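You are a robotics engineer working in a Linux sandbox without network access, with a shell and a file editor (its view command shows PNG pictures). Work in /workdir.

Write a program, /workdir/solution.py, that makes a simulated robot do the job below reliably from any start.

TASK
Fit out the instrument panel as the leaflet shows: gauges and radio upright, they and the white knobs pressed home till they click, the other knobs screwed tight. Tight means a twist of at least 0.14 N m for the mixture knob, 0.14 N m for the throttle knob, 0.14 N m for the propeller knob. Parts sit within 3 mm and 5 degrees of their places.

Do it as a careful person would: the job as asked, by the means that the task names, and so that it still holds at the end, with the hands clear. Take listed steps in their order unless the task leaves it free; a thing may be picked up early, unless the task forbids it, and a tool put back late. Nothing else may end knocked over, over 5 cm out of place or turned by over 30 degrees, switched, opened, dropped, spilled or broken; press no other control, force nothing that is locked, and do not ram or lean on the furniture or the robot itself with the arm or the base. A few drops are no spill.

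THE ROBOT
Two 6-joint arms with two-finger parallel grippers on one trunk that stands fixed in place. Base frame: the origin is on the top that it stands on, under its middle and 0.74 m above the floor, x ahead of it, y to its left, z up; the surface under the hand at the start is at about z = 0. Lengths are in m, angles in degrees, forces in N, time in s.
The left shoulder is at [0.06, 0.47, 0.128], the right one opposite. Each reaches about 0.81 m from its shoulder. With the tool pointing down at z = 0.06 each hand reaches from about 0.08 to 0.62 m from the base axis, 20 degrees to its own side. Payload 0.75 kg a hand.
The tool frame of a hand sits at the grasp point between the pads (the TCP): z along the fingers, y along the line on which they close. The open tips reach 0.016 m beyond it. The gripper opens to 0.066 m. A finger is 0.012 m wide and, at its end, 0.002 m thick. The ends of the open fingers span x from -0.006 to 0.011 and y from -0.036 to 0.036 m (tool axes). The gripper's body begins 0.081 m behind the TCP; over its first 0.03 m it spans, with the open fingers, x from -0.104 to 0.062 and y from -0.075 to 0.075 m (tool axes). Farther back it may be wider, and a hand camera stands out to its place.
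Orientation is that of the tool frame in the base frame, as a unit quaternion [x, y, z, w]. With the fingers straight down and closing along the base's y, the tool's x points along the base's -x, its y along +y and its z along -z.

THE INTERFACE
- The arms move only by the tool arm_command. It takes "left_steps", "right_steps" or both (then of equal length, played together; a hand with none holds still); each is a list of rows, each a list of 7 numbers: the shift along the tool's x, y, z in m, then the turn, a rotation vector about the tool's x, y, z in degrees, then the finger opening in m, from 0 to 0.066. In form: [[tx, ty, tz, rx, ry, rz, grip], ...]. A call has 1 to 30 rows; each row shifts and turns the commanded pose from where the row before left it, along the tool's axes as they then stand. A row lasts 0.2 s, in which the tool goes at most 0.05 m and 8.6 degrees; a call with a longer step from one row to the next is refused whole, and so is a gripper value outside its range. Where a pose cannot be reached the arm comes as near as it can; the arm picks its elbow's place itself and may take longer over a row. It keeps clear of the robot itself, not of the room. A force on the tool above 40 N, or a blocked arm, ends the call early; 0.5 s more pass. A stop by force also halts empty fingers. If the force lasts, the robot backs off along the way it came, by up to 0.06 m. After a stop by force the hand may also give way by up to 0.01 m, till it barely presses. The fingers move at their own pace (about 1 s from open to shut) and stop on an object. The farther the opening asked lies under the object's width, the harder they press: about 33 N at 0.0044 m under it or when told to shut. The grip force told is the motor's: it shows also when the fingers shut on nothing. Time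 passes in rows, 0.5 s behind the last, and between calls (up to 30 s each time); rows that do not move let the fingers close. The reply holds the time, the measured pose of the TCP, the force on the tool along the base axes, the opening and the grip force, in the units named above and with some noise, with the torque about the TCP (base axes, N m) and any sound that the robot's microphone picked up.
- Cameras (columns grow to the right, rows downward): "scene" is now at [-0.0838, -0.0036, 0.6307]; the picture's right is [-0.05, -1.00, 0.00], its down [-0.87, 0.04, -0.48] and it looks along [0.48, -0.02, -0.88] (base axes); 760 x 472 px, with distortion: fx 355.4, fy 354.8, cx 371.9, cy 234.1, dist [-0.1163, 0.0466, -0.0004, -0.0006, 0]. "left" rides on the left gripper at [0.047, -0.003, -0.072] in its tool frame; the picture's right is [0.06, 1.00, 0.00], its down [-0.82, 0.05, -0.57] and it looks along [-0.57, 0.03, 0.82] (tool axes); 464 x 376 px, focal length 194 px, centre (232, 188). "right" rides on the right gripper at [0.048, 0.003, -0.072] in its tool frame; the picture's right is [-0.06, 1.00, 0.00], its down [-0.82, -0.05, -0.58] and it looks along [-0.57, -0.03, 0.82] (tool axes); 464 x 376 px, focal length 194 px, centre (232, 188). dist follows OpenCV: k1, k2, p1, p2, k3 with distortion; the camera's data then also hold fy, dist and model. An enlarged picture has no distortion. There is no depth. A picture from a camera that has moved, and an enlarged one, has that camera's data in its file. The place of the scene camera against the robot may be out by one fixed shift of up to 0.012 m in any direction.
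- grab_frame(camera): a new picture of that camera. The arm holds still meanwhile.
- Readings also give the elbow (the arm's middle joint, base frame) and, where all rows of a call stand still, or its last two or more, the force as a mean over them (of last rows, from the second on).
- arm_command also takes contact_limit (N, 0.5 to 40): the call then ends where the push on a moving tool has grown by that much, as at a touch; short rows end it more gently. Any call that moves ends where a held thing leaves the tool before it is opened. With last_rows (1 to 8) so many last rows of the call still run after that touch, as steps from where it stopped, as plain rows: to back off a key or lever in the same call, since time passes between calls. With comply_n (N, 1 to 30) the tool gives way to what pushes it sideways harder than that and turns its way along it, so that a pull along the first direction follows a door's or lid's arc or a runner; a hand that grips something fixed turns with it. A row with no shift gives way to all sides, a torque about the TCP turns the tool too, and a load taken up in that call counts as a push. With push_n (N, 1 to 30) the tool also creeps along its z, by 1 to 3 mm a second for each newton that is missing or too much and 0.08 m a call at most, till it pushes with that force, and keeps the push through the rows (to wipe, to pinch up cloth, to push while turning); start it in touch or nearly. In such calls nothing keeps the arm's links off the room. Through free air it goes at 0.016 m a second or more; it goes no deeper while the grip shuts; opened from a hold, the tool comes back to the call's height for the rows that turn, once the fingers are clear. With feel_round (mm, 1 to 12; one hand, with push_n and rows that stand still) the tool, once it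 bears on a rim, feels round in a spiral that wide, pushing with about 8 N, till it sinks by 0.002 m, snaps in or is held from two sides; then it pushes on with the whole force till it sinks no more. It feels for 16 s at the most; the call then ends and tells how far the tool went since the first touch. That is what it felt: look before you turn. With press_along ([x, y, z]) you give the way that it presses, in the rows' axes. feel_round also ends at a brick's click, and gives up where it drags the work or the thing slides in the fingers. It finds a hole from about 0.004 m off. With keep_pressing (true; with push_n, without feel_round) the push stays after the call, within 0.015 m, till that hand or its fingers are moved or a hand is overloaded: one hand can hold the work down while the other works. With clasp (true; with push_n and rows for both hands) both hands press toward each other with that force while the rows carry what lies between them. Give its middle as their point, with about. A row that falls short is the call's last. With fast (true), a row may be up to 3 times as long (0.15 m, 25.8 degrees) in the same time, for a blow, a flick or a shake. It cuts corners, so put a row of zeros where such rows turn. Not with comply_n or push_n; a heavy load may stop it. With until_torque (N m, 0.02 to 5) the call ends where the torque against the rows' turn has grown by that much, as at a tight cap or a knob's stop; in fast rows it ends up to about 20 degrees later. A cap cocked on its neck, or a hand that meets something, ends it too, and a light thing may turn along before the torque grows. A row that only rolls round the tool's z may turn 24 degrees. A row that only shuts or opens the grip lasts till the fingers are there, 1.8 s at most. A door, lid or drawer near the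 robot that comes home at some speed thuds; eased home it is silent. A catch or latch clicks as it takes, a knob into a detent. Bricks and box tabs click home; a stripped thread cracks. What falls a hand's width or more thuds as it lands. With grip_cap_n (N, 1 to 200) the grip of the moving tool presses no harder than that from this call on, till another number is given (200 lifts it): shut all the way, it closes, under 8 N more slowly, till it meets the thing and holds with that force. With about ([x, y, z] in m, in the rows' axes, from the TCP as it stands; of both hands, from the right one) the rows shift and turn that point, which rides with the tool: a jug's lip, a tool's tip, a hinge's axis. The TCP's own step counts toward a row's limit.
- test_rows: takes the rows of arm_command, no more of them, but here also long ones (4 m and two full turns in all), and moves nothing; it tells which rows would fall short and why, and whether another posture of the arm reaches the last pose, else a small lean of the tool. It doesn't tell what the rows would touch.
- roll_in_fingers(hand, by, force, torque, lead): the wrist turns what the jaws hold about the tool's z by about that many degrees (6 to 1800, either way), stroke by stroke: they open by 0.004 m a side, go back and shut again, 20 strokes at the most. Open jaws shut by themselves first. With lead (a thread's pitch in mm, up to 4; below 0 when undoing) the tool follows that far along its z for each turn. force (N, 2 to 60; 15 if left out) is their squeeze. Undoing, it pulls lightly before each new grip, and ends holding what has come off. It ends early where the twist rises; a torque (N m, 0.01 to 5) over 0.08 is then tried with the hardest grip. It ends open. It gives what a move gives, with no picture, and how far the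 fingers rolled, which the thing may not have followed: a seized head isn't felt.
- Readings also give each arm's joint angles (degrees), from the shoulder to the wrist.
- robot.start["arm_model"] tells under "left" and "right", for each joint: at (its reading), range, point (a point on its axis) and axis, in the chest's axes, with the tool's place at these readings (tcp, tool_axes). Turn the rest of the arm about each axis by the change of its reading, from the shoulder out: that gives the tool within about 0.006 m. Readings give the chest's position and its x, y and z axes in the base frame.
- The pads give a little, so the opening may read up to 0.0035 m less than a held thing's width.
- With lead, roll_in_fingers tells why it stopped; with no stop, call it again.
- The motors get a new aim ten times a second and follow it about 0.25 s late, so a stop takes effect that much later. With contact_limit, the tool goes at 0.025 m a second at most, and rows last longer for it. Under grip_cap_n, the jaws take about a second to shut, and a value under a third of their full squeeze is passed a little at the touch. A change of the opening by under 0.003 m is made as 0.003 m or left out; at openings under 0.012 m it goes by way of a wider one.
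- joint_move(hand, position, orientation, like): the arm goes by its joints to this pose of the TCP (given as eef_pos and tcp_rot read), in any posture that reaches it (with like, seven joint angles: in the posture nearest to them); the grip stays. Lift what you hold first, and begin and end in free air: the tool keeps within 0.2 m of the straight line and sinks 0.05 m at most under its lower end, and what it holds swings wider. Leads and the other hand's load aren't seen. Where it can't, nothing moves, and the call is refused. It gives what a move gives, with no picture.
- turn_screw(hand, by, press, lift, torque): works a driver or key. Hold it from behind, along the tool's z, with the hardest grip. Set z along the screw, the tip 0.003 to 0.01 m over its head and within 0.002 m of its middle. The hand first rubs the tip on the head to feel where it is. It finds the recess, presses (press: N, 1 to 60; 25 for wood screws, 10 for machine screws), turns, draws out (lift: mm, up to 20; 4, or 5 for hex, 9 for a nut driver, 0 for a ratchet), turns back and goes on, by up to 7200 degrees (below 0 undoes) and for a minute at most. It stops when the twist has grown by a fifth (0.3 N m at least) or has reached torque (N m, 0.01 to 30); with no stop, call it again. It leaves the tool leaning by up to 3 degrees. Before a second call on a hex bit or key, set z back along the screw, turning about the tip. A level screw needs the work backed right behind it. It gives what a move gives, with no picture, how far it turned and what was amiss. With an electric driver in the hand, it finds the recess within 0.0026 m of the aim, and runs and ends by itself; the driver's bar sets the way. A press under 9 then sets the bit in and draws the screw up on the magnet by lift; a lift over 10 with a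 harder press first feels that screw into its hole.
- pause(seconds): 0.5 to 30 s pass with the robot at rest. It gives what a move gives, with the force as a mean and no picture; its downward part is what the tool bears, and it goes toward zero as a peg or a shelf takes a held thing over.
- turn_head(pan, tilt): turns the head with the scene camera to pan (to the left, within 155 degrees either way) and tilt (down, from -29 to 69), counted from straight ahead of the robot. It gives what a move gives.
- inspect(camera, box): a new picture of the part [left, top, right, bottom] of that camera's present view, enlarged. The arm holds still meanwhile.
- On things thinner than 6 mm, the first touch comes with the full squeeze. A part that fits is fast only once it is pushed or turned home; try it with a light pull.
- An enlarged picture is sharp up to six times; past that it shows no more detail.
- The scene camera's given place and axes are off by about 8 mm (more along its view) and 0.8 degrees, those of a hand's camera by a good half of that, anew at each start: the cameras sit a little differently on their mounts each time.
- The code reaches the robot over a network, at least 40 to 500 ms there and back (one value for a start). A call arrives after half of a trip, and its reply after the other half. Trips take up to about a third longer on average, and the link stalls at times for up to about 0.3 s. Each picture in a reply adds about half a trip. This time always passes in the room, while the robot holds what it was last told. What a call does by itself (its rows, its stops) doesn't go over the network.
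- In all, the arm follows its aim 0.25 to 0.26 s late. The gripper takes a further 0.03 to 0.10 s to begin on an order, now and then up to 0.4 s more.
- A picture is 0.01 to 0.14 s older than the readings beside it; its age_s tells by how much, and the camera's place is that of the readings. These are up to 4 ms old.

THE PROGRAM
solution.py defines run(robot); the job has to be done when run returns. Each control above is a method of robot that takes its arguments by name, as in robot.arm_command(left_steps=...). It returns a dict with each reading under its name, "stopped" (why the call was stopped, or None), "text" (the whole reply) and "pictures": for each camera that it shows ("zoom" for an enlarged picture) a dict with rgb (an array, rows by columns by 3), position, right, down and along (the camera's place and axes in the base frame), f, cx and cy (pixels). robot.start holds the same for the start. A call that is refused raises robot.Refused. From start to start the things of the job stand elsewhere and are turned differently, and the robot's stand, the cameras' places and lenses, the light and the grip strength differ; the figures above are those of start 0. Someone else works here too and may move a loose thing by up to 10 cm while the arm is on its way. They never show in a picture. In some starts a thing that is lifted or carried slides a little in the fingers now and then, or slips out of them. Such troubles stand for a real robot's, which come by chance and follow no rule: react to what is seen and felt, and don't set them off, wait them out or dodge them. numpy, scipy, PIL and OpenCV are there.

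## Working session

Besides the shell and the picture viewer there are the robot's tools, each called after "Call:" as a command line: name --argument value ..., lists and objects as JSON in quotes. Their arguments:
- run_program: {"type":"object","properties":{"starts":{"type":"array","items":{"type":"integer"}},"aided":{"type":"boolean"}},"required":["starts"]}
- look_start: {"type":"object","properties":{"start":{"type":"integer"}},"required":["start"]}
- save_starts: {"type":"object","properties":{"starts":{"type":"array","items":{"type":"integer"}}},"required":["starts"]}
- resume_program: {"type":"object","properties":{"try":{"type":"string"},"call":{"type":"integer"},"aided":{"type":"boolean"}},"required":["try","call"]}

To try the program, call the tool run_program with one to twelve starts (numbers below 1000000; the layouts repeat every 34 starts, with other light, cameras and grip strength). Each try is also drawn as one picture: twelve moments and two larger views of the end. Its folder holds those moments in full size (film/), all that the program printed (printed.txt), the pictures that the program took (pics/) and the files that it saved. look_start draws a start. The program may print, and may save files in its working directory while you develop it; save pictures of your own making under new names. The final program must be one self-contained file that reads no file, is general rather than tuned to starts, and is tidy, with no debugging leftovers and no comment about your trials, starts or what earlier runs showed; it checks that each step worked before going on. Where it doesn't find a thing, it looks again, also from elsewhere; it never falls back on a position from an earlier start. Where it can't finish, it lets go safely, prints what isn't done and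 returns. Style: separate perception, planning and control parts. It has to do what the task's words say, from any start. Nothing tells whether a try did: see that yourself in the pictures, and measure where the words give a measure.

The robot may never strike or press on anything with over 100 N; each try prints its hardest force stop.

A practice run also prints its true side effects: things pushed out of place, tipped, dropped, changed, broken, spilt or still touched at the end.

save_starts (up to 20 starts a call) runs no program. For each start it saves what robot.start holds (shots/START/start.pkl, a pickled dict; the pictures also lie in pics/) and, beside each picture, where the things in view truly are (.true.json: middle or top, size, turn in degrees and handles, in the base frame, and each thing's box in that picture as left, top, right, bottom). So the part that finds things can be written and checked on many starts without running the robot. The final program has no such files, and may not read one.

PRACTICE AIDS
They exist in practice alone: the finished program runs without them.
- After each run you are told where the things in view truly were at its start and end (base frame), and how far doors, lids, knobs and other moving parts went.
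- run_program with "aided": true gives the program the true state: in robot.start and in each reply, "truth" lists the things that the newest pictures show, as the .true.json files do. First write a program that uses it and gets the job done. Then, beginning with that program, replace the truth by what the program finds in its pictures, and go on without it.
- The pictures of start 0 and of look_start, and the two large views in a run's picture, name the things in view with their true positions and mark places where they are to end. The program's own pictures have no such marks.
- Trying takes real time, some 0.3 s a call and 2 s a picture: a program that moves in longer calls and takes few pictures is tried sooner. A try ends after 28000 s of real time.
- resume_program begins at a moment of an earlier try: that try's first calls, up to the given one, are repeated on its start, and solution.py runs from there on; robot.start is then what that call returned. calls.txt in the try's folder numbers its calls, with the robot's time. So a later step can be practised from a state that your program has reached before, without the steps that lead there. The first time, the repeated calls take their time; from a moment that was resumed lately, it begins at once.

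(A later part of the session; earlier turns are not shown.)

```bash
cd /workdir; cat src/50_planning.py src/60_arm.py
```

```text
class Bench:
    """What stands on the table, as far as it is known."""

    # The far strip of the table with the other things on it, and the wall behind it.
    OUT_OF_BOUNDS = [box(0.2, 2, 0, 0.1, x=0.77), box(0.2, 2, 0, 1, x=0.86)]
    # Any loose thing may have been moved, so the hand crosses the table above all of them.
    CLUTTER = box(2, 2, 0, 0.035)

    def __init__(self, shoulders):
        self.panel = Panel()
        self.leaflet = []
        self.parts = kit()
        mast = Solid(turn(Y, -11) @ shift(z=0.3), (0.034, 0.034, 0.3), True)
        self.robot = [post(0.052, 0, 0.075), mast]
        for x, y, _ in shoulders:
            self.robot += [post(0.11, 0, 0.012, x, y), post(0.075, 0, 0.16, x, y), box(0.14, 0.1, 0, 0.08, x - 0.13, y)]

    def set_leaflet(self, foot):
        self.leaflet = [Solid(foot @ turn(Y, 29) @ shift(0.01, 0, 0.155), (0.012, 0.216, 0.158)),
                        box(0.19, 0.43, 0, 0.03, x=0.11).at(foot)]

    def solids(self, without=None):
        loose = [solid for part in self.parts if part.frame is not None and part is not without
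                 for solid in part.solids()]
        return self.robot + self.panel.solids() + self.leaflet + loose

    def obstacles(self, without=None):
        return self.solids(without) + self.OUT_OF_BOUNDS


def clearance(arm, postures, opening, solids, load=np.zeros((0, 3))):
    """The least room that the gripper, its load and the forearm keep from the solids; fingertips need less."""
    skin = Hand.skin(opening)
    bulk = np.r_[np.minimum(-0.15 * skin[:, 2] - 0.004, 0.008), np.zeros(len(load)), [0.045] * 3, [0.035] * 3]
    clouds = []
    for q in postures:
        tool, (elbow, wrist, _) = arm.calibration.tool(q), arm.kinematics.chain(q)
        clouds.append(np.r_[placed(tool, np.r_[skin, load, [(0, 0, -0.15), (0, 0, -0.2)]]),
                            [wrist + (elbow - wrist) * t for t in (0.2, 0.4, 0.6, 0.8)]])
    clouds = np.array(clouds)
    low, high = clouds.min((0, 1)) - 0.08, clouds.max((0, 1)) + 0.08
    room = min(0.03, (clouds[..., 2] - bulk)[:, bulk > 0].min())
    for solid in solids:
        if solid.distance(np.clip(solid.frame[:3, 3], low, high)) < max(solid.half):
            room = min(room, (solid.distance(clouds) - bulk).min())
    return room


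def raised(arm, q, height):
    """The posture with the tool lifted to at least that height."""
    tool = arm.calibration.tool(q)
    if tool[2, 3] >= height:
        return q
    lifted = arm.calibration.joints(arm.calibration.lifted(tool, height - tool[2, 3]))
    lifted[5] = q[5] + wrapped(lifted[5] - q[5])
    return np.clip(lifted, *(arm.kinematics.limits + (5, -5)).T)


def joint_line(arm, start, end):
    """Postures from start to end, a row apart."""
    knots = [arm.kinematics.forward(q) for q in np.linspace(start, end, 5)]
    distance, angle = np.sum([gap(a, b) for a, b in zip(knots, knots[1:])], 0)
    return list(np.linspace(start, end, 2 + int(max(distance / 0.036, angle / 7.4)))[1:])


def route(arm, goal, opening, solids, load):
    """Postures that lead to the goal: straight if that is free, else over the top. Also gives their clearance."""
    at_ends = clearance(arm, [arm.q, goal], opening, solids, load)
    best = (-1.0, None)
    for height in (0.0, 0.13, 0.17, 0.22, 0.3):
        stops = [arm.q, raised(arm, arm.q, height), raised(arm, goal, height), goal]
        path = [q for a, b in zip(stops, stops[1:]) if np.abs(a - b).max() > 1e-6 for q in joint_line(arm, a, b)]
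        path = path or [goal]
        dense = [q for a, b in zip([arm.q, *path], path) for q in ((a + b) / 2, b)]
        room = clearance(arm, dense, opening, solids, load)
        if room > best[0]:
            best = (room, path)
        if room >= min(0.02, at_ends - 0.001):
            break
    return best


def view_pose(arm, target, distance, yaw, tilt):
    """The tool's pose at which its camera has the target in clear view beyond the fingers."""
    tool = turn(Z, yaw) @ FINGERS_DOWN @ turn(Y, tilt)
    camera = tool @ arm.calibration.mount
    tool[:3, 3] = target - distance * unit(camera[:3, 2] - 0.3 * camera[:3, 1]) - camera[:3, 3]
    return tool


def good_view(arms, target, solids):
    """An arm and a tool pose for a steep, open view of a point, or None."""
    views = []
    for arm, yaw, tilt in itertools.product(arms, range(0, 360, 45), (-20, 0, 20, 35)):
        tool = view_pose(arm, target, 0.22, yaw, tilt)
        q, eye = arm.calibration.joints(tool), placed(tool, arm.calibration.mount[:3, 3])
        if arm.kinematics.ease(q) > 3 and clearance(arm, [q], Hand.OPEN, solids) > 0.02:
            views.append((unit(eye - target)[2], arm, tool))
    return max(views, key=lambda view: view[0])[1:] if views else None


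@dataclass
class Leg:
    """One carry: an arm takes the part where it starts and lets go of it at the end, on the table or at home."""
    arm: "Arm"
    grasp: Grasp
    start: np.ndarray
    end: np.ndarray
    ends_home: bool
    merit: float


class Planner:
    """Chooses arm and grasp, and a place to set a part down where no single grasp serves."""

    LIFT = 0.06
    LEAST_ROOM = 0.003
    GOOD = 20

    def __init__(self, bench, arms):
        self.bench, self.arms = bench, arms

    def rate(self, arm, grasp, part, frame, solids, straight=0.0):
        """How well an arm can hold a part at a pose (0: not at all), and the best of the poses that look like it.

        Up to the straight height above that pose the hand must not lean.
        """
        options = []
        if np.linalg.norm(frame[:3, 3] - arm.kinematics.shoulder) < 0.76:
            for spin in part.SPINS:
                spun = frame @ turn(Z, spin)
                tool = spun @ grasp.frame
                postures = [arm.calibration.joints(stop) for stop in
                            (tool, shift(z=straight) @ tool, arm.calibration.lifted(tool, self.LIFT))]
                ease = min(arm.kinematics.ease(q) for q in postures)
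                if ease > 1:
                    options.append((min(ease, 15) - 0.005 * abs(postures[0][5]), postures, spun))
        best = (0.0, frame)
        for ease, postures, spun in sorted(options, key=lambda option: -option[0]):
            if ease + 16 <= best[0]:
                break
            room = clearance(arm, postures, grasp.opening, solids)
            if room > self.LEAST_ROOM:
                best = max(best, (ease + 1000 * min(room, 0.016), spun), key=lambda option: option[0])
        return best

    def holds(self, part, frame, grasps, solids, straight=0.0):
        """The arms and grasps that can hold the part at a pose, each with its merit and the pose as held."""
        rated = [(arm, grasp, *self.rate(arm, grasp, part, frame, solids, straight))
                 for arm in self.arms for grasp in grasps]
        return [hold for hold in rated if hold[2] > 0]

    def best_leg(self, part, holds, end, solids, ends_home=False):
        legs = []
        for arm, grasp, merit, start in holds:
            end_merit, spun = self.rate(arm, grasp, part, end, solids, (part.entry + 0.008) * ends_home)
            if end_merit > 0:
                merit = 0.7 * min(merit, end_merit) + 0.3 * max(merit, end_merit) - 0.1 * abs(grasp.tilt)
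                legs.append(Leg(arm, grasp, start, spun, ends_home, merit))
        return max(legs, key=lambda leg: leg.merit, default=None)

    def free_places(self, part, rest, solids):
        """Poses on the table with room round the part, the nearest first."""
        here, home = part.frame[:3, 3] * (1, 1, 0), (self.bench.panel.frame @ part.home)[:3, 3]
        spots = np.r_[[here], lattice(13, 25, 0.04).reshape(-1, 3) + (0.28, 0, 0)]
        outline = part.corners(rest) * (1, 1, 0) + 0.012 * Z
        outline = np.r_[outline, (outline + outline.mean(0)) / 2, [outline.mean(0)]]
        for spot in sorted(spots, key=lambda p: np.linalg.norm(p - here) + 0.7 * np.linalg.norm(p - home)):
            for yaw in range(0, 360 // len(part.SPINS), 30):
                points = placed(upright(spot, yaw), outline)
                if all(solid.distance(points).min() > 0.022 for solid in solids):
                    yield upright(spot, yaw) @ rest

    def by_way_of_table(self, part, holds, rest, onward, solids):
        """The best leg to a place on the table from which one of the onward holds can take the part."""
        best = (0.0, None)
        for count, place in enumerate(self.free_places(part, rest, solids) if holds and onward else ()):
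            leg = self.best_leg(part, holds, place, solids)
            if leg and leg.merit > best[0]:
                after = self.best_leg(part, onward, place, solids)
                if after and min(leg.merit, after.merit) > best[0]:
                    best = (min(leg.merit, after.merit), leg)
            if best[0] > self.GOOD - count / 40:
                break
        return best[1]

    def place_for(self, part, arm, grasp):
        """The nearest place at which an arm can set down the part that it holds, or None."""
        solids = self.bench.obstacles(part)
        for place in self.free_places(part, part.standing if lean_of(part.frame) < 45 else part.lying, solids):
            merit, spun = self.rate(arm, grasp, part, place, solids)
            if merit > 12:
                return spun
        return None

    def next_leg(self, part):
        solids = self.bench.obstacles(part)
        home = self.bench.panel.frame @ part.home
        fitting = [grasp for grasp in part.grasps(home) if grasp.tilt == 0 or not isinstance(part, ScrewKnob)]
        at_home = self.holds(part, home, fitting, solids, part.entry + 0.008)
        if lean_of(part.frame) < 45:
            direct = self.best_leg(part, self.holds(part, part.frame, fitting, solids), home, solids, True)
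            if direct:
                return direct
        holds = self.holds(part, part.frame, part.grasps(part.frame), solids)
        if lean_of(part.frame) < 45:
            return self.by_way_of_table(part, holds, part.standing, at_home, solids)
        righting = [hold for hold in holds if hold[1].rights]
        leg = self.by_way_of_table(part, righting, part.standing, at_home, solids)
        if leg is None:
            onward = [(arm, grasp, 100, None) for arm in self.arms for grasp in part.grasps(part.frame) if grasp.rights]
            leg = self.by_way_of_table(part, [hold for hold in holds if not hold[1].rights], part.lying, onward, solids)
        return leg
# ======================================================================================
# Control: one soft arm
# ======================================================================================

class Trouble(Exception):
    """A step did not go as planned."""


class Arm:
    """Moves one arm in world poses. Friction makes each joint trail its aim, so the aim leads by as much."""

    STIFFNESS = np.radians([43, 265, 227, 10.4, 37, 10.4])
    # For fine moves: how far an aim must turn back before its joint does, and the least turn worth making.
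    SLACK = np.array([0.25, 0, 0.6, 0, 0.35, 0.28])
    LEAST_TURN = np.array([0.025, np.inf, 0.12, np.inf, 0.07, 0.35])

    def __init__(self, robot, hand):
        self.robot, self.hand = robot, hand
        self.kinematics = Kinematics(robot.start, hand)
        self.calibration = Calibration(self.kinematics, hand)
        self.heard = []
        self.note(robot.start)
        mounted = self.kinematics.forward(self.q) @ self.calibration.mount
        self.picture_shift = pose(mounted[:3, 3] - robot.start["pictures"][hand]["position"])
        self.aim = None
        self.grip = Hand.OPEN
        self.way = np.ones(6)
        self.learnt_lead = np.zeros((2, 6))

    def note(self, reply):
        read = pose(reply[self.hand + "_eef_pos"], Rotation.from_quat(reply[self.hand + "_tcp_rot"]).as_rotvec())
        self.q = self.kinematics.solve(read)
        self.opening = reply[self.hand + "_grip_width"]
        self.stopped = reply.get("stopped")
        self.heard += [str(reply["heard"])] if "heard" in reply else []

    @property
    def tool(self):
        return self.calibration.tool(self.q)

    def solids(self):
        elbow, wrist, tool = self.kinematics.chain(self.q)
        return [rod(0.065, self.kinematics.shoulder, elbow), rod(0.05, elbow, wrist), rod(0.1, wrist, tool[:3, 3])]

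    def look(self, at=None):
        """A picture from the hand's camera; with points to look at, enlarged to them."""
        if at is None:
            picture = self.robot.grab_frame(camera=self.hand)["pictures"][self.hand]
        else:
            whole = Sight(self.robot.start["pictures"][self.hand], self.tool @ self.calibration.camera_on_tool())
            picture = enlarged(self.robot, self.hand, whole, at)
        self.q = self.kinematics.solve(self.picture_shift @ camera_pose(picture) @ inverse(self.calibration.mount))
        tool = self.tool
        fingers = [placed(tool, piece) for piece in Hand.fingers(self.opening)]
        return Sight(picture, tool @ self.calibration.camera_on_tool(), fingers)

    def lead(self, q, way):
        """Degrees by which the aim must lead each joint while it moves the given way."""
        reach = np.linalg.norm((self.kinematics.chain(q)[1] - self.kinematics.shoulder)[:2])
        rising = np.array([0.2, 0.85 - 2.2 * reach, 0.2, 0.15, 0.3, 0.2]) + self.learnt_lead[0]
        falling = np.array([-0.2, 0.15 - 5.6 * reach, -0.7, -0.15, -0.4, -0.25]) + self.learnt_lead[1]
        return np.where(way > 0, rising, falling)

    def reset_aim(self):
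        """Make the robot's aim known again, in free air."""
        self.aim = self.q + (self.lead(self.q, np.ones(6)) + self.lead(self.q, -np.ones(6))) / 2
        aim = self.kinematics.forward(self.aim)
        self.note(self.robot.joint_move(hand=self.hand, position=aim[:3, 3].tolist(),
                                        orientation=Rotation.from_matrix(aim[:3, :3]).as_quat().tolist()))

    def send(self, aims, **options):
        """Run through joint aims, a row each. False if the robot stopped early."""
        rows, before = [], self.kinematics.forward(self.aim)
        for start, end in zip([self.aim, *aims], aims):
            distance, angle = gap(self.kinematics.forward(start), self.kinematics.forward(end))
            for q in np.linspace(start, end, 2 + int(max(distance / 0.046, angle / 8.2)))[1:]:
                after = self.kinematics.forward(q)
                step = six(inverse(before) @ after)
                rows.append([*step[:3].tolist(), *np.degrees(step[3:]).tolist(), self.grip])
                before = after
        self.aim = aims[-1]
        for first in range(0, len(rows), 30):
            self.note(self.robot.arm_command(**{self.hand + "_steps": rows[first:first + 30]}, **options))
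            if self.stopped:
                self.aim = self.q.copy()
                return False
        return True

    def follow(self, path, **options):
        """Move through joint postures, a row each."""
        aims = []
        for before, q in zip([self.q, *path], path):
            self.way = np.where(np.abs(q - before) > 0.05, np.sign(q - before), self.way)
            aims.append(np.clip(q + self.lead(q, self.way), *(self.kinematics.limits + (2, -2)).T))
        moved = self.way * (path[-1] - self.q) > 1.0
        if not self.send(aims, **options):
            return False
        surprise = np.clip(self.aim - self.q - self.lead(self.q, self.way), -0.5, 0.5) * moved
        self.learnt_lead[(self.way < 0).astype(int), np.arange(6)] += 0.3 * surprise
        return True

    def glide(self, goal, step=0.02, **options):
        """Move the tool along a straight line."""
        frames = [self.calibration.lifted(frame, 0) for frame in between(self.tool, goal, step)[:-1]] + [goal]
        return self.follow([self.calibration.joints(frame) for frame in frames], **options)

    def nudge(self, goal, point=(0, 0, 0)):
        """Make a short move with the joints that stick least, so that a point of the tool gets to its place."""
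        def miss(q):
            tool = self.calibration.tool(q)
            return np.r_[(placed(goal, point) - placed(tool, point)) / (0.0003, 0.0003, 0.001),
                         np.degrees(six(goal @ inverse(tool))[3:]) / (2, 2, 0.3)]

        slopes = np.array([miss(self.q) - miss(self.q + 0.01 * axis) for axis in np.eye(6)]).T / 0.01
        change = np.full(6, 1e3)
        for _ in range(2):
            change = np.linalg.lstsq(slopes * (np.abs(change) > self.LEAST_TURN), miss(self.q), rcond=1e-9)[0]
        way = np.where(np.abs(change) > 1e-6, np.sign(change), self.way)
        start, self.way = self.aim + self.SLACK * (way - self.way) / 2, way
        aims = np.linspace(start, start + change, 2 + int(gap(self.tool, goal)[0] / 0.004))[1:]
        return self.send([*aims, aims[-1]])

    def settle(self, goal, tolerance=0.001, tries=4, point=(0, 0, 0)):
        """Nudge till the point is that near its place, or three times that in height; gives the distance left."""
        for count in range(tries + 1):
            miss = placed(goal, point) - placed(self.tool, point)
            spin = math.degrees(six(goal @ inverse(self.tool))[5])
            if count == tries or np.linalg.norm(miss * (1, 1, 0.35)) < tolerance and abs(spin) < 0.7:
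                return np.linalg.norm(miss)
            self.nudge(goal, point)

    def set_grip(self, opening, **options):
        self.grip = float(opening)
        self.note(self.robot.arm_command(**{self.hand + "_steps": [[0.0] * 6 + [self.grip]] * 2}, **options))

    def travel(self, goal, solids, load=np.zeros((0, 3))):
        """Move through free air to a pose; load is the corners of what is held, in the tool's frame."""
        room, path = route(self, self.calibration.joints(goal), max(self.opening, self.grip), solids, load)
        if room < 0.002:
            raise Trouble(f"the {self.hand} arm has no free way")
        if not self.follow(path):
            raise Trouble(f"the {self.hand} arm was stopped: {self.stopped}")
        if gap(self.tool, goal)[0] > 0.012:
            self.reset_aim()
            self.glide(goal)

    def rise(self, height):
        return self.glide(self.calibration.lifted(self.tool, height))

    def press(self, q, force):
        """Press straight down from a posture with so many newtons."""
        return self.send([q + self.lead(q, self.way) + self.kinematics.torques(q, -force * Z) / self.STIFFNESS])

    def relax(self):
        """Stop pushing against what the tool touches; a stop has done that already."""
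        if not self.stopped:
            self.send([self.q + self.lead(self.q, self.way) / 2])

    def twist(self, angle, step=23.0, **options):
        """Roll the tool about its z until its last joint stands at that angle. False if it stopped early."""
        before, by = self.q, angle - self.kinematics.sense * self.aim[5]
        count = math.ceil(abs(by) / step) or 1
        rows = [[0.0] * 5 + [by / count, self.grip]] * count
        self.note(self.robot.arm_command(**{self.hand + "_steps": rows}, **options))
        self.way[5] = math.copysign(1, self.kinematics.sense * by)
        if self.stopped:
            self.aim = np.r_[before[:5], self.q[5]]
            self.way[1:3] = 1
        else:
            self.aim = np.r_[self.aim[:5], self.kinematics.sense * angle]
        return not self.stopped

    @property
    def twist_angle(self):
        return self.kinematics.sense * self.q[5]
```

```bash
cd /workdir; cat src/65_head.py src/70_scout.py src/75_carry.py
```

```text
class Head:
    """The scene camera, whose pose is put right by the panel's known height and size."""

    def __init__(self, robot):
        self.robot = robot
        self.error = np.eye(4)
        self.whole = None

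    def sight(self, picture):
        return Sight(picture, camera_pose(picture) @ self.error)

    def face(self, pan, tilt=58):
        self.robot.turn_head(pan=pan, tilt=tilt)
        self.whole = self.sight(self.robot.grab_frame(camera="scene")["pictures"]["scene"])
        return self.whole

    def look(self, at):
        return self.sight(enlarged(self.robot, "scene", self.whole, at))

    def level_by(self, panel_frame):
        """Correct the camera so that the panel, as it was seen, lies level at its height; gives that pose."""
        camera = self.whole.frame
        seen = inverse(camera) @ panel_frame
        true_panel = swung(panel_frame, Z)
        true_camera = true_panel @ inverse(seen)
        true_panel[:2, 3] += camera[:2, 3] - true_camera[:2, 3]
        true_panel[2, 3] = Panel.HEIGHT
        self.whole.frame = true_panel @ inverse(seen)
        self.error = self.error @ inverse(camera) @ self.whole.frame
        return true_panel
# ======================================================================================
# Control: looking round, handling the parts, and the job as a whole
# ======================================================================================

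class Scout:
    """Takes the cameras where they can see, and keeps the bench's knowledge fresh."""

    PATCHES = [(np.array([x, y, 0.0]), (0.36, 0.5)) for x in (0.12, 0.47) for y in (-0.44, 0, 0.44)]

    def __init__(self, robot, arms, bench):
        self.head, self.arms, self.bench = Head(robot), arms, bench
        bench.panel.frame = find_panel(self.head.sight(robot.start["pictures"]["scene"]))

    def park(self, but=None):
        for arm in self.arms:
            aside = shift(0.27, math.copysign(0.5, arm.kinematics.shoulder[1]), 0.3) @ FINGERS_DOWN
            if arm is not but and gap(arm.tool, aside)[0] > 0.05:
                arm.travel(aside, self.bench.obstacles() + [Bench.CLUTTER])

    def bring(self, arm, goal):
        """Take an empty hand to a pose, with the other arm out of the way."""
        self.park(but=arm)
        arm.travel(goal, self.bench.obstacles() + [Bench.CLUTTER])

    def find_fixtures(self):
        self.park()
        panel, spread = self.bench.panel, (0.01, 0.01, 0.015, 1, 1, 3)
        for pan in (0, 15, -15):
            whole = self.head.face(pan)
            panel.frame = find_panel(whole)
            fit = panel.measure([self.head.look(panel.solids()[0].corners(0.02))], panel.frame, 0.015, spread)
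            if fit.agreeing >= 15:
                panel.frame = self.head.level_by(fit.frame)
                score, foot = find_leaflet(whole)
                if score > 0.3:
                    self.bench.set_leaflet(foot)
                    return
        raise Trouble("the panel and the leaflet were not both found")

    def calibrate(self, arm):
        """Learn the arm's errors from views of the panel with the wrist in different postures."""
        panel, calibration, shoulder = self.bench.panel, arm.calibration, arm.kinematics.shoulder
        for twist, tilt in ((0, 0), (90, -20), (90, 20), (-90, 20), (-90, -20), (45, 10), (-45, 10), (0, 20)):
            for aside in np.arange(0, 0.2, 0.02):
                target = panel.frame[:3, 3] + math.copysign(aside, shoulder[1]) * Y
                bearing = math.degrees(math.atan2(*(target - shoulder)[1::-1]))
                tool = view_pose(arm, target, 0.19, bearing + twist, tilt)
                q = calibration.joints(tool)
                if arm.kinematics.ease(q) > 3 and clearance(arm, [q], Hand.OPEN, self.bench.obstacles()) > 0.02:
                    self.bring(arm, tool)
                    self.learn_from_view(arm)
                    break
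            if len(calibration.panel_views) == 5:
                return
        raise Trouble(f"the {arm.hand} hand's camera does not see the panel")

    def learn_from_view(self, arm):
        panel, calibration, sight = self.bench.panel, arm.calibration, arm.look()
        fit = panel.measure([sight], panel.frame, 0.015 if calibration.panel_views else 0.03,
                            (0.012, 0.012, 0.008, 2, 2, 2))
        if fit.agreeing >= 8 and fit.share > 0.7:
            sight.clear[:] = 1
            tips = fit_pose([sight], arm.tool, [Hand.tips(arm.opening)], (0.008, 0.003, 0.001), (0.005,) * 3 + (1,) * 3)
            calibration.panel_views.append((arm.q, *calibration.weighed(sight, fit)))
            calibration.tip_views.append(calibration.weighed(sight, tips))
            calibration.learn(panel.frame)

    def survey(self):
        """Find the loose parts anew with the scene camera."""
        self.park()
        self.head.face(0)
        views = [(self.head.look(box(*extent, 0, 0.05).at(pose(centre)).corners()), centre, extent)
                 for centre, extent in self.PATCHES]
        loose = [part for part in self.bench.parts if not part.fitted]
        for part in loose:
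            part.frame = None
        arms = [solid for arm in self.arms for solid in arm.solids()]
        for part in loose:
            part.frame = find_part(part, views, self.bench.solids() + arms)

    def sweep(self, part):
        """Look for a part with the hands' cameras, first where the panel hides the table from the head."""
        panel = self.bench.panel.frame
        behind = [placed(panel, (x, Panel.DEPTH / 2 + 0.03, -Panel.HEIGHT)) for x in (0.11, 0, -0.11)]
        elsewhere = [np.array([x, y, 0]) for y in (-0.56, -0.34, -0.12, 0.12, 0.34, 0.56) for x in (0.1, 0.3, 0.5)]
        for target in behind + elsewhere:
            view = good_view(self.arms, target, self.bench.obstacles())
            if view:
                self.bring(*view)
                sight = view[0].look()
                for missing in self.bench.parts:
                    if missing.frame is None:
                        missing.frame = find_part(missing, [(sight, target, (0.28, 0.28))], self.bench.solids())
                if part.frame is not None:
                    return
        raise Trouble(f"the {part.name} is nowhere to be seen")

    def locate(self, part):
        if part.frame is None:
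            self.survey()
        if part.frame is None:
            self.sweep(part)

    def panel_seen_by(self, arm, load=()):
        """The panel's pose as this hand's camera has it from here, which cancels the arm's own error."""
        sight, panel = arm.look(), self.bench.panel
        sight.hide([solid for part in self.bench.parts if part.fitted for solid in part.solids()] + list(load))
        return panel.measure([sight], panel.frame, 0.002, (0.001,) * 3 + (0.15,) * 3).frame
class Carry:
    """One leg with one part, from picking it up to letting go of it."""

    # Sideways offsets at which a part is offered again when it does not go in.
    TRIALS = [(0, 0), (0, 0), (0.001, 0), (-0.001, 0), (0, 0.001), (0, -0.001)]

    def __init__(self, part, leg, scout):
        self.part, self.leg, self.scout = part, leg, scout
        self.arm, self.grasp, self.bench = leg.arm, leg.grasp, scout.bench
        self.held = None  # The part's pose in the tool's frame.

    def run(self):
        self.pick_up()
        if not self.leg.ends_home:
            self.put_down(self.leg.end)
        elif isinstance(self.part, ScrewKnob):
            self.screw_on()
        else:
            self.snap_in()

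    def measure(self, frame, reach, spread):
        """The part's pose near a frame, from an enlarged picture."""
        fit = self.part.measure([self.arm.look(self.part.corners(frame, 0.004 + reach))], frame, reach, spread)
        if not self.part.is_shown_by(fit):
            raise Trouble(f"the {self.part.name} is not where the hand expects it")
        return fit.frame

    def pick_up(self):
        arm, part, grasp, frame = self.arm, self.part, self.grasp, self.leg.start
        arm.grip = grasp.opening
        self.scout.bring(arm, arm.calibration.lifted(frame @ grasp.frame, Planner.LIFT))
        part.frame = None
        frame = self.measure(frame, 0.006, part.doubt(frame, 0.004, 3))
        arm.glide(arm.calibration.lifted(frame @ grasp.frame, 0.022))
        frame = self.measure(frame, 0.003, part.doubt(frame, 0.0015, 1))
        arm.glide(frame @ grasp.frame, 0.01)
        if arm.settle(frame @ grasp.frame, 0.0008, 3, (0, 0, Hand.TIP)) > 0.004:
            raise Trouble(f"the fingers do not get round the {part.name}")
        self.held = inverse(arm.tool) @ frame
        arm.set_grip(0)
        self.regauge()
        arm.rise(Planner.LIFT)
        self.regauge()

    def check_grip(self):
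        if not -0.0052 < self.arm.opening - self.grasp.width < 0.004:
            self.held, self.part.frame = None, None
            raise Trouble(f"the fingers do not hold the {self.part.name}")

    def regauge(self):
        """Measure how the part sits in the fingers now."""
        self.check_grip()
        frame = self.measure(self.arm.tool @ self.held, 0.005, self.part.loose_doubt)
        self.held = inverse(self.arm.tool) @ frame

    def tool_for(self, frame, above=0.0):
        """The tool's pose that has the held part at that height over a frame."""
        goal = shift(z=above) @ frame @ inverse(self.held)
        if self.arm.kinematics.ease(self.arm.calibration.joints(goal)) < -4:
            raise Trouble(f"the {self.part.name} has turned too far in the fingers")
        return goal

    def carry_over(self, frame, above):
        solids = self.bench.obstacles(self.part) + [Bench.CLUTTER]
        self.arm.travel(self.arm.calibration.lifted(self.tool_for(frame), above), solids, self.part.corners(self.held))
        self.regauge()

    def let_go(self):
        arm = self.arm
        self.part.frame, self.held = arm.tool @ self.held, None
        arm.relax()
        arm.set_grip(self.grasp.opening, grip_cap_n=200)
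        arm.rise(Planner.LIFT)
        arm.reset_aim()

    def put_down(self, place):
        self.carry_over(place, 0.05)
        self.arm.glide(self.tool_for(place, 0.008))
        self.regauge()
        self.arm.glide(self.tool_for(place, -0.002), 0.004)
        self.let_go()
        self.part.frame = place

    def line_up(self, offset):
        """Hold the part just over its hole or shaft; gives its home as seen from here."""
        arm, part = self.arm, self.part
        on_panel = inverse(self.bench.panel.frame) @ self.leg.end
        arm.glide(self.tool_for(self.leg.end, part.entry + 0.005), 0.008)
        for _ in range(3):
            home = self.scout.panel_seen_by(arm, part.solids(arm.tool @ self.held)) @ shift(*offset) @ on_panel
            arm.settle(self.tool_for(home, part.entry + 0.004), 0.0005, point=self.foot)
            self.regauge()
            if np.linalg.norm((placed(arm.tool, self.foot) - home[:3, 3])[:2]) < 0.0007:
                break
        return home

    @property
    def foot(self):
        """The middle of the held part's underside, in the tool's frame."""
        return placed(self.held, -self.part.height * Z)

    def height_over(self, home):
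        return (self.arm.tool @ self.held - home)[2, 3]

    def snap_in(self):
        arm, part = self.arm, self.part
        self.carry_over(self.leg.end, part.entry + 0.02)
        arm.heard.clear()
        for offset in self.TRIALS:
            home = self.line_up(offset)
            arm.nudge(self.tool_for(home, part.entry - 0.008), self.foot)
            self.regauge()
            if self.height_over(home) < part.entry - 0.003:
                break
            arm.glide(self.tool_for(home, part.entry + 0.008), 0.008)
            self.regauge()
        else:
            raise Trouble(f"the {part.name} does not go in")
        arm.glide(self.tool_for(home), 0.006)
        self.press_till_click()
        self.let_go()
        part.fitted = True
        for _ in range(2):
            if self.sits_home():
                return
            self.press_on_face()
        if not self.sits_home():
            raise Trouble(f"the {part.name} does not click home")

    def clicked(self):
        return any("snap" in sound or "click" in sound for sound in self.arm.heard)

    def press_till_click(self):
        here = self.arm.q.copy()
        for force in (8, 15, 22, 29, 36):
            if self.clicked() or not self.arm.press(here, force):
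                break

    def sits_home(self):
        """Whether the part has clicked and is seen at its place."""
        home = self.scout.panel_seen_by(self.arm) @ inverse(self.bench.panel.frame) @ self.leg.end
        self.part.frame = self.measure(home, 0.005, self.part.loose_doubt)
        distance, angle = gap(self.part.frame, home)
        return self.clicked() and distance < 0.003 and angle < 4

    def press_on_face(self):
        """Press the part with the shut fingertips."""
        arm, touch = self.arm, self.part.frame @ self.grasp.frame
        touch[:3, 3] += self.part.frame[:3, 3] + 0.002 * Z - placed(touch, (0.003, 0, Hand.TIP))
        arm.set_grip(0)
        arm.glide(shift(z=0.008) @ touch)
        arm.glide(shift(z=-0.003) @ touch, 0.004)
        self.press_till_click()
        arm.relax()
        arm.rise(0.05)
        arm.set_grip(self.grasp.opening)
        arm.reset_aim()

    def screw_on(self):
        arm, part = self.arm, self.part
        self.carry_over(self.leg.end, part.entry + 0.02)
        for offset in self.TRIALS:
            home = self.line_up(offset)
            if self.thread_catches(home):
                break
            arm.glide(self.tool_for(home, part.entry + 0.008), 0.008)
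            self.regauge()
        else:
            raise Trouble(f"the {part.name} does not catch its thread")
        part.fitted = True
        tight = self.run_down(home)
        self.let_go()
        if not tight:
            raise Trouble(f"the {part.name} does not get tight")

    def thread_catches(self, home):
        """Press the knob on, turn it and try it with a light pull."""
        arm = self.arm
        arm.nudge(self.tool_for(home, -0.005), self.foot)
        arm.twist(160, until_torque=0.15)
        self.check_grip()
        pressed = arm.tool
        arm.glide(shift(z=0.009) @ pressed, 0.003)
        self.regauge()
        return self.height_over(home) < 0.004

    def run_down(self, home):
        """Turn the knob stroke by stroke with a light grip, then firmly against its stop. True once it is tight."""
        arm, sunk = self.arm, 0.0
        arm.relax()
        for _ in range(16):
            self.regrip(home, sunk, -160, 15)
            start = arm.twist_angle
            at_stop = not arm.twist(160, until_torque=0.12)
            sunk += ScrewKnob.PITCH * (arm.twist_angle - start) / 360
            if at_stop:
                self.regrip(home, sunk, min(arm.twist_angle, 120), 200)
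                if not arm.twist(arm.twist_angle + 14, 0.5, until_torque=0.3) and "torque" in arm.stopped:
                    return True
        return False

    def regrip(self, home, sunk, angle, squeeze):
        """Open the fingers, roll them to an angle, centre them on the knob and shut them again."""
        arm = self.arm
        arm.set_grip(self.grasp.width + 0.011)
        arm.twist(angle)
        goal = swung(arm.tool, -Z)
        goal[:3, 3] = placed(home, self.grasp.frame[:3, 3]) - sunk * Z
        arm.settle(goal, 0.0015, 2)
        arm.set_grip(0, grip_cap_n=squeeze)
        self.held = inverse(arm.tool) @ home @ shift(z=-sunk)
        self.check_grip()

    def give_up(self, planner):
        """After trouble: stand what is held on the table, and take the hand clear."""
        arm, part = self.arm, self.part
        arm.relax()
        if self.held is not None and arm.opening > self.grasp.width - 0.0052 and not part.fitted:
            arm.rise(max(0.0, 0.1 - part.corners(arm.tool @ self.held)[:, 2].min()))
            arm.reset_aim()
            part.frame = arm.tool @ self.held
            place = planner.place_for(part, arm, replace(self.grasp, frame=inverse(self.held)))
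            if place is not None:
                arm.travel(self.tool_for(place, 0.05), self.bench.obstacles(part), part.corners(self.held))
                arm.glide(self.tool_for(place, -0.002), 0.008)
            self.let_go()
        else:
            arm.set_grip(self.grasp.opening, grip_cap_n=200)
            arm.rise(max(0.0, 0.12 - arm.tool[2, 3]))
            arm.reset_aim()
        if not part.fitted:
            part.frame = None
```

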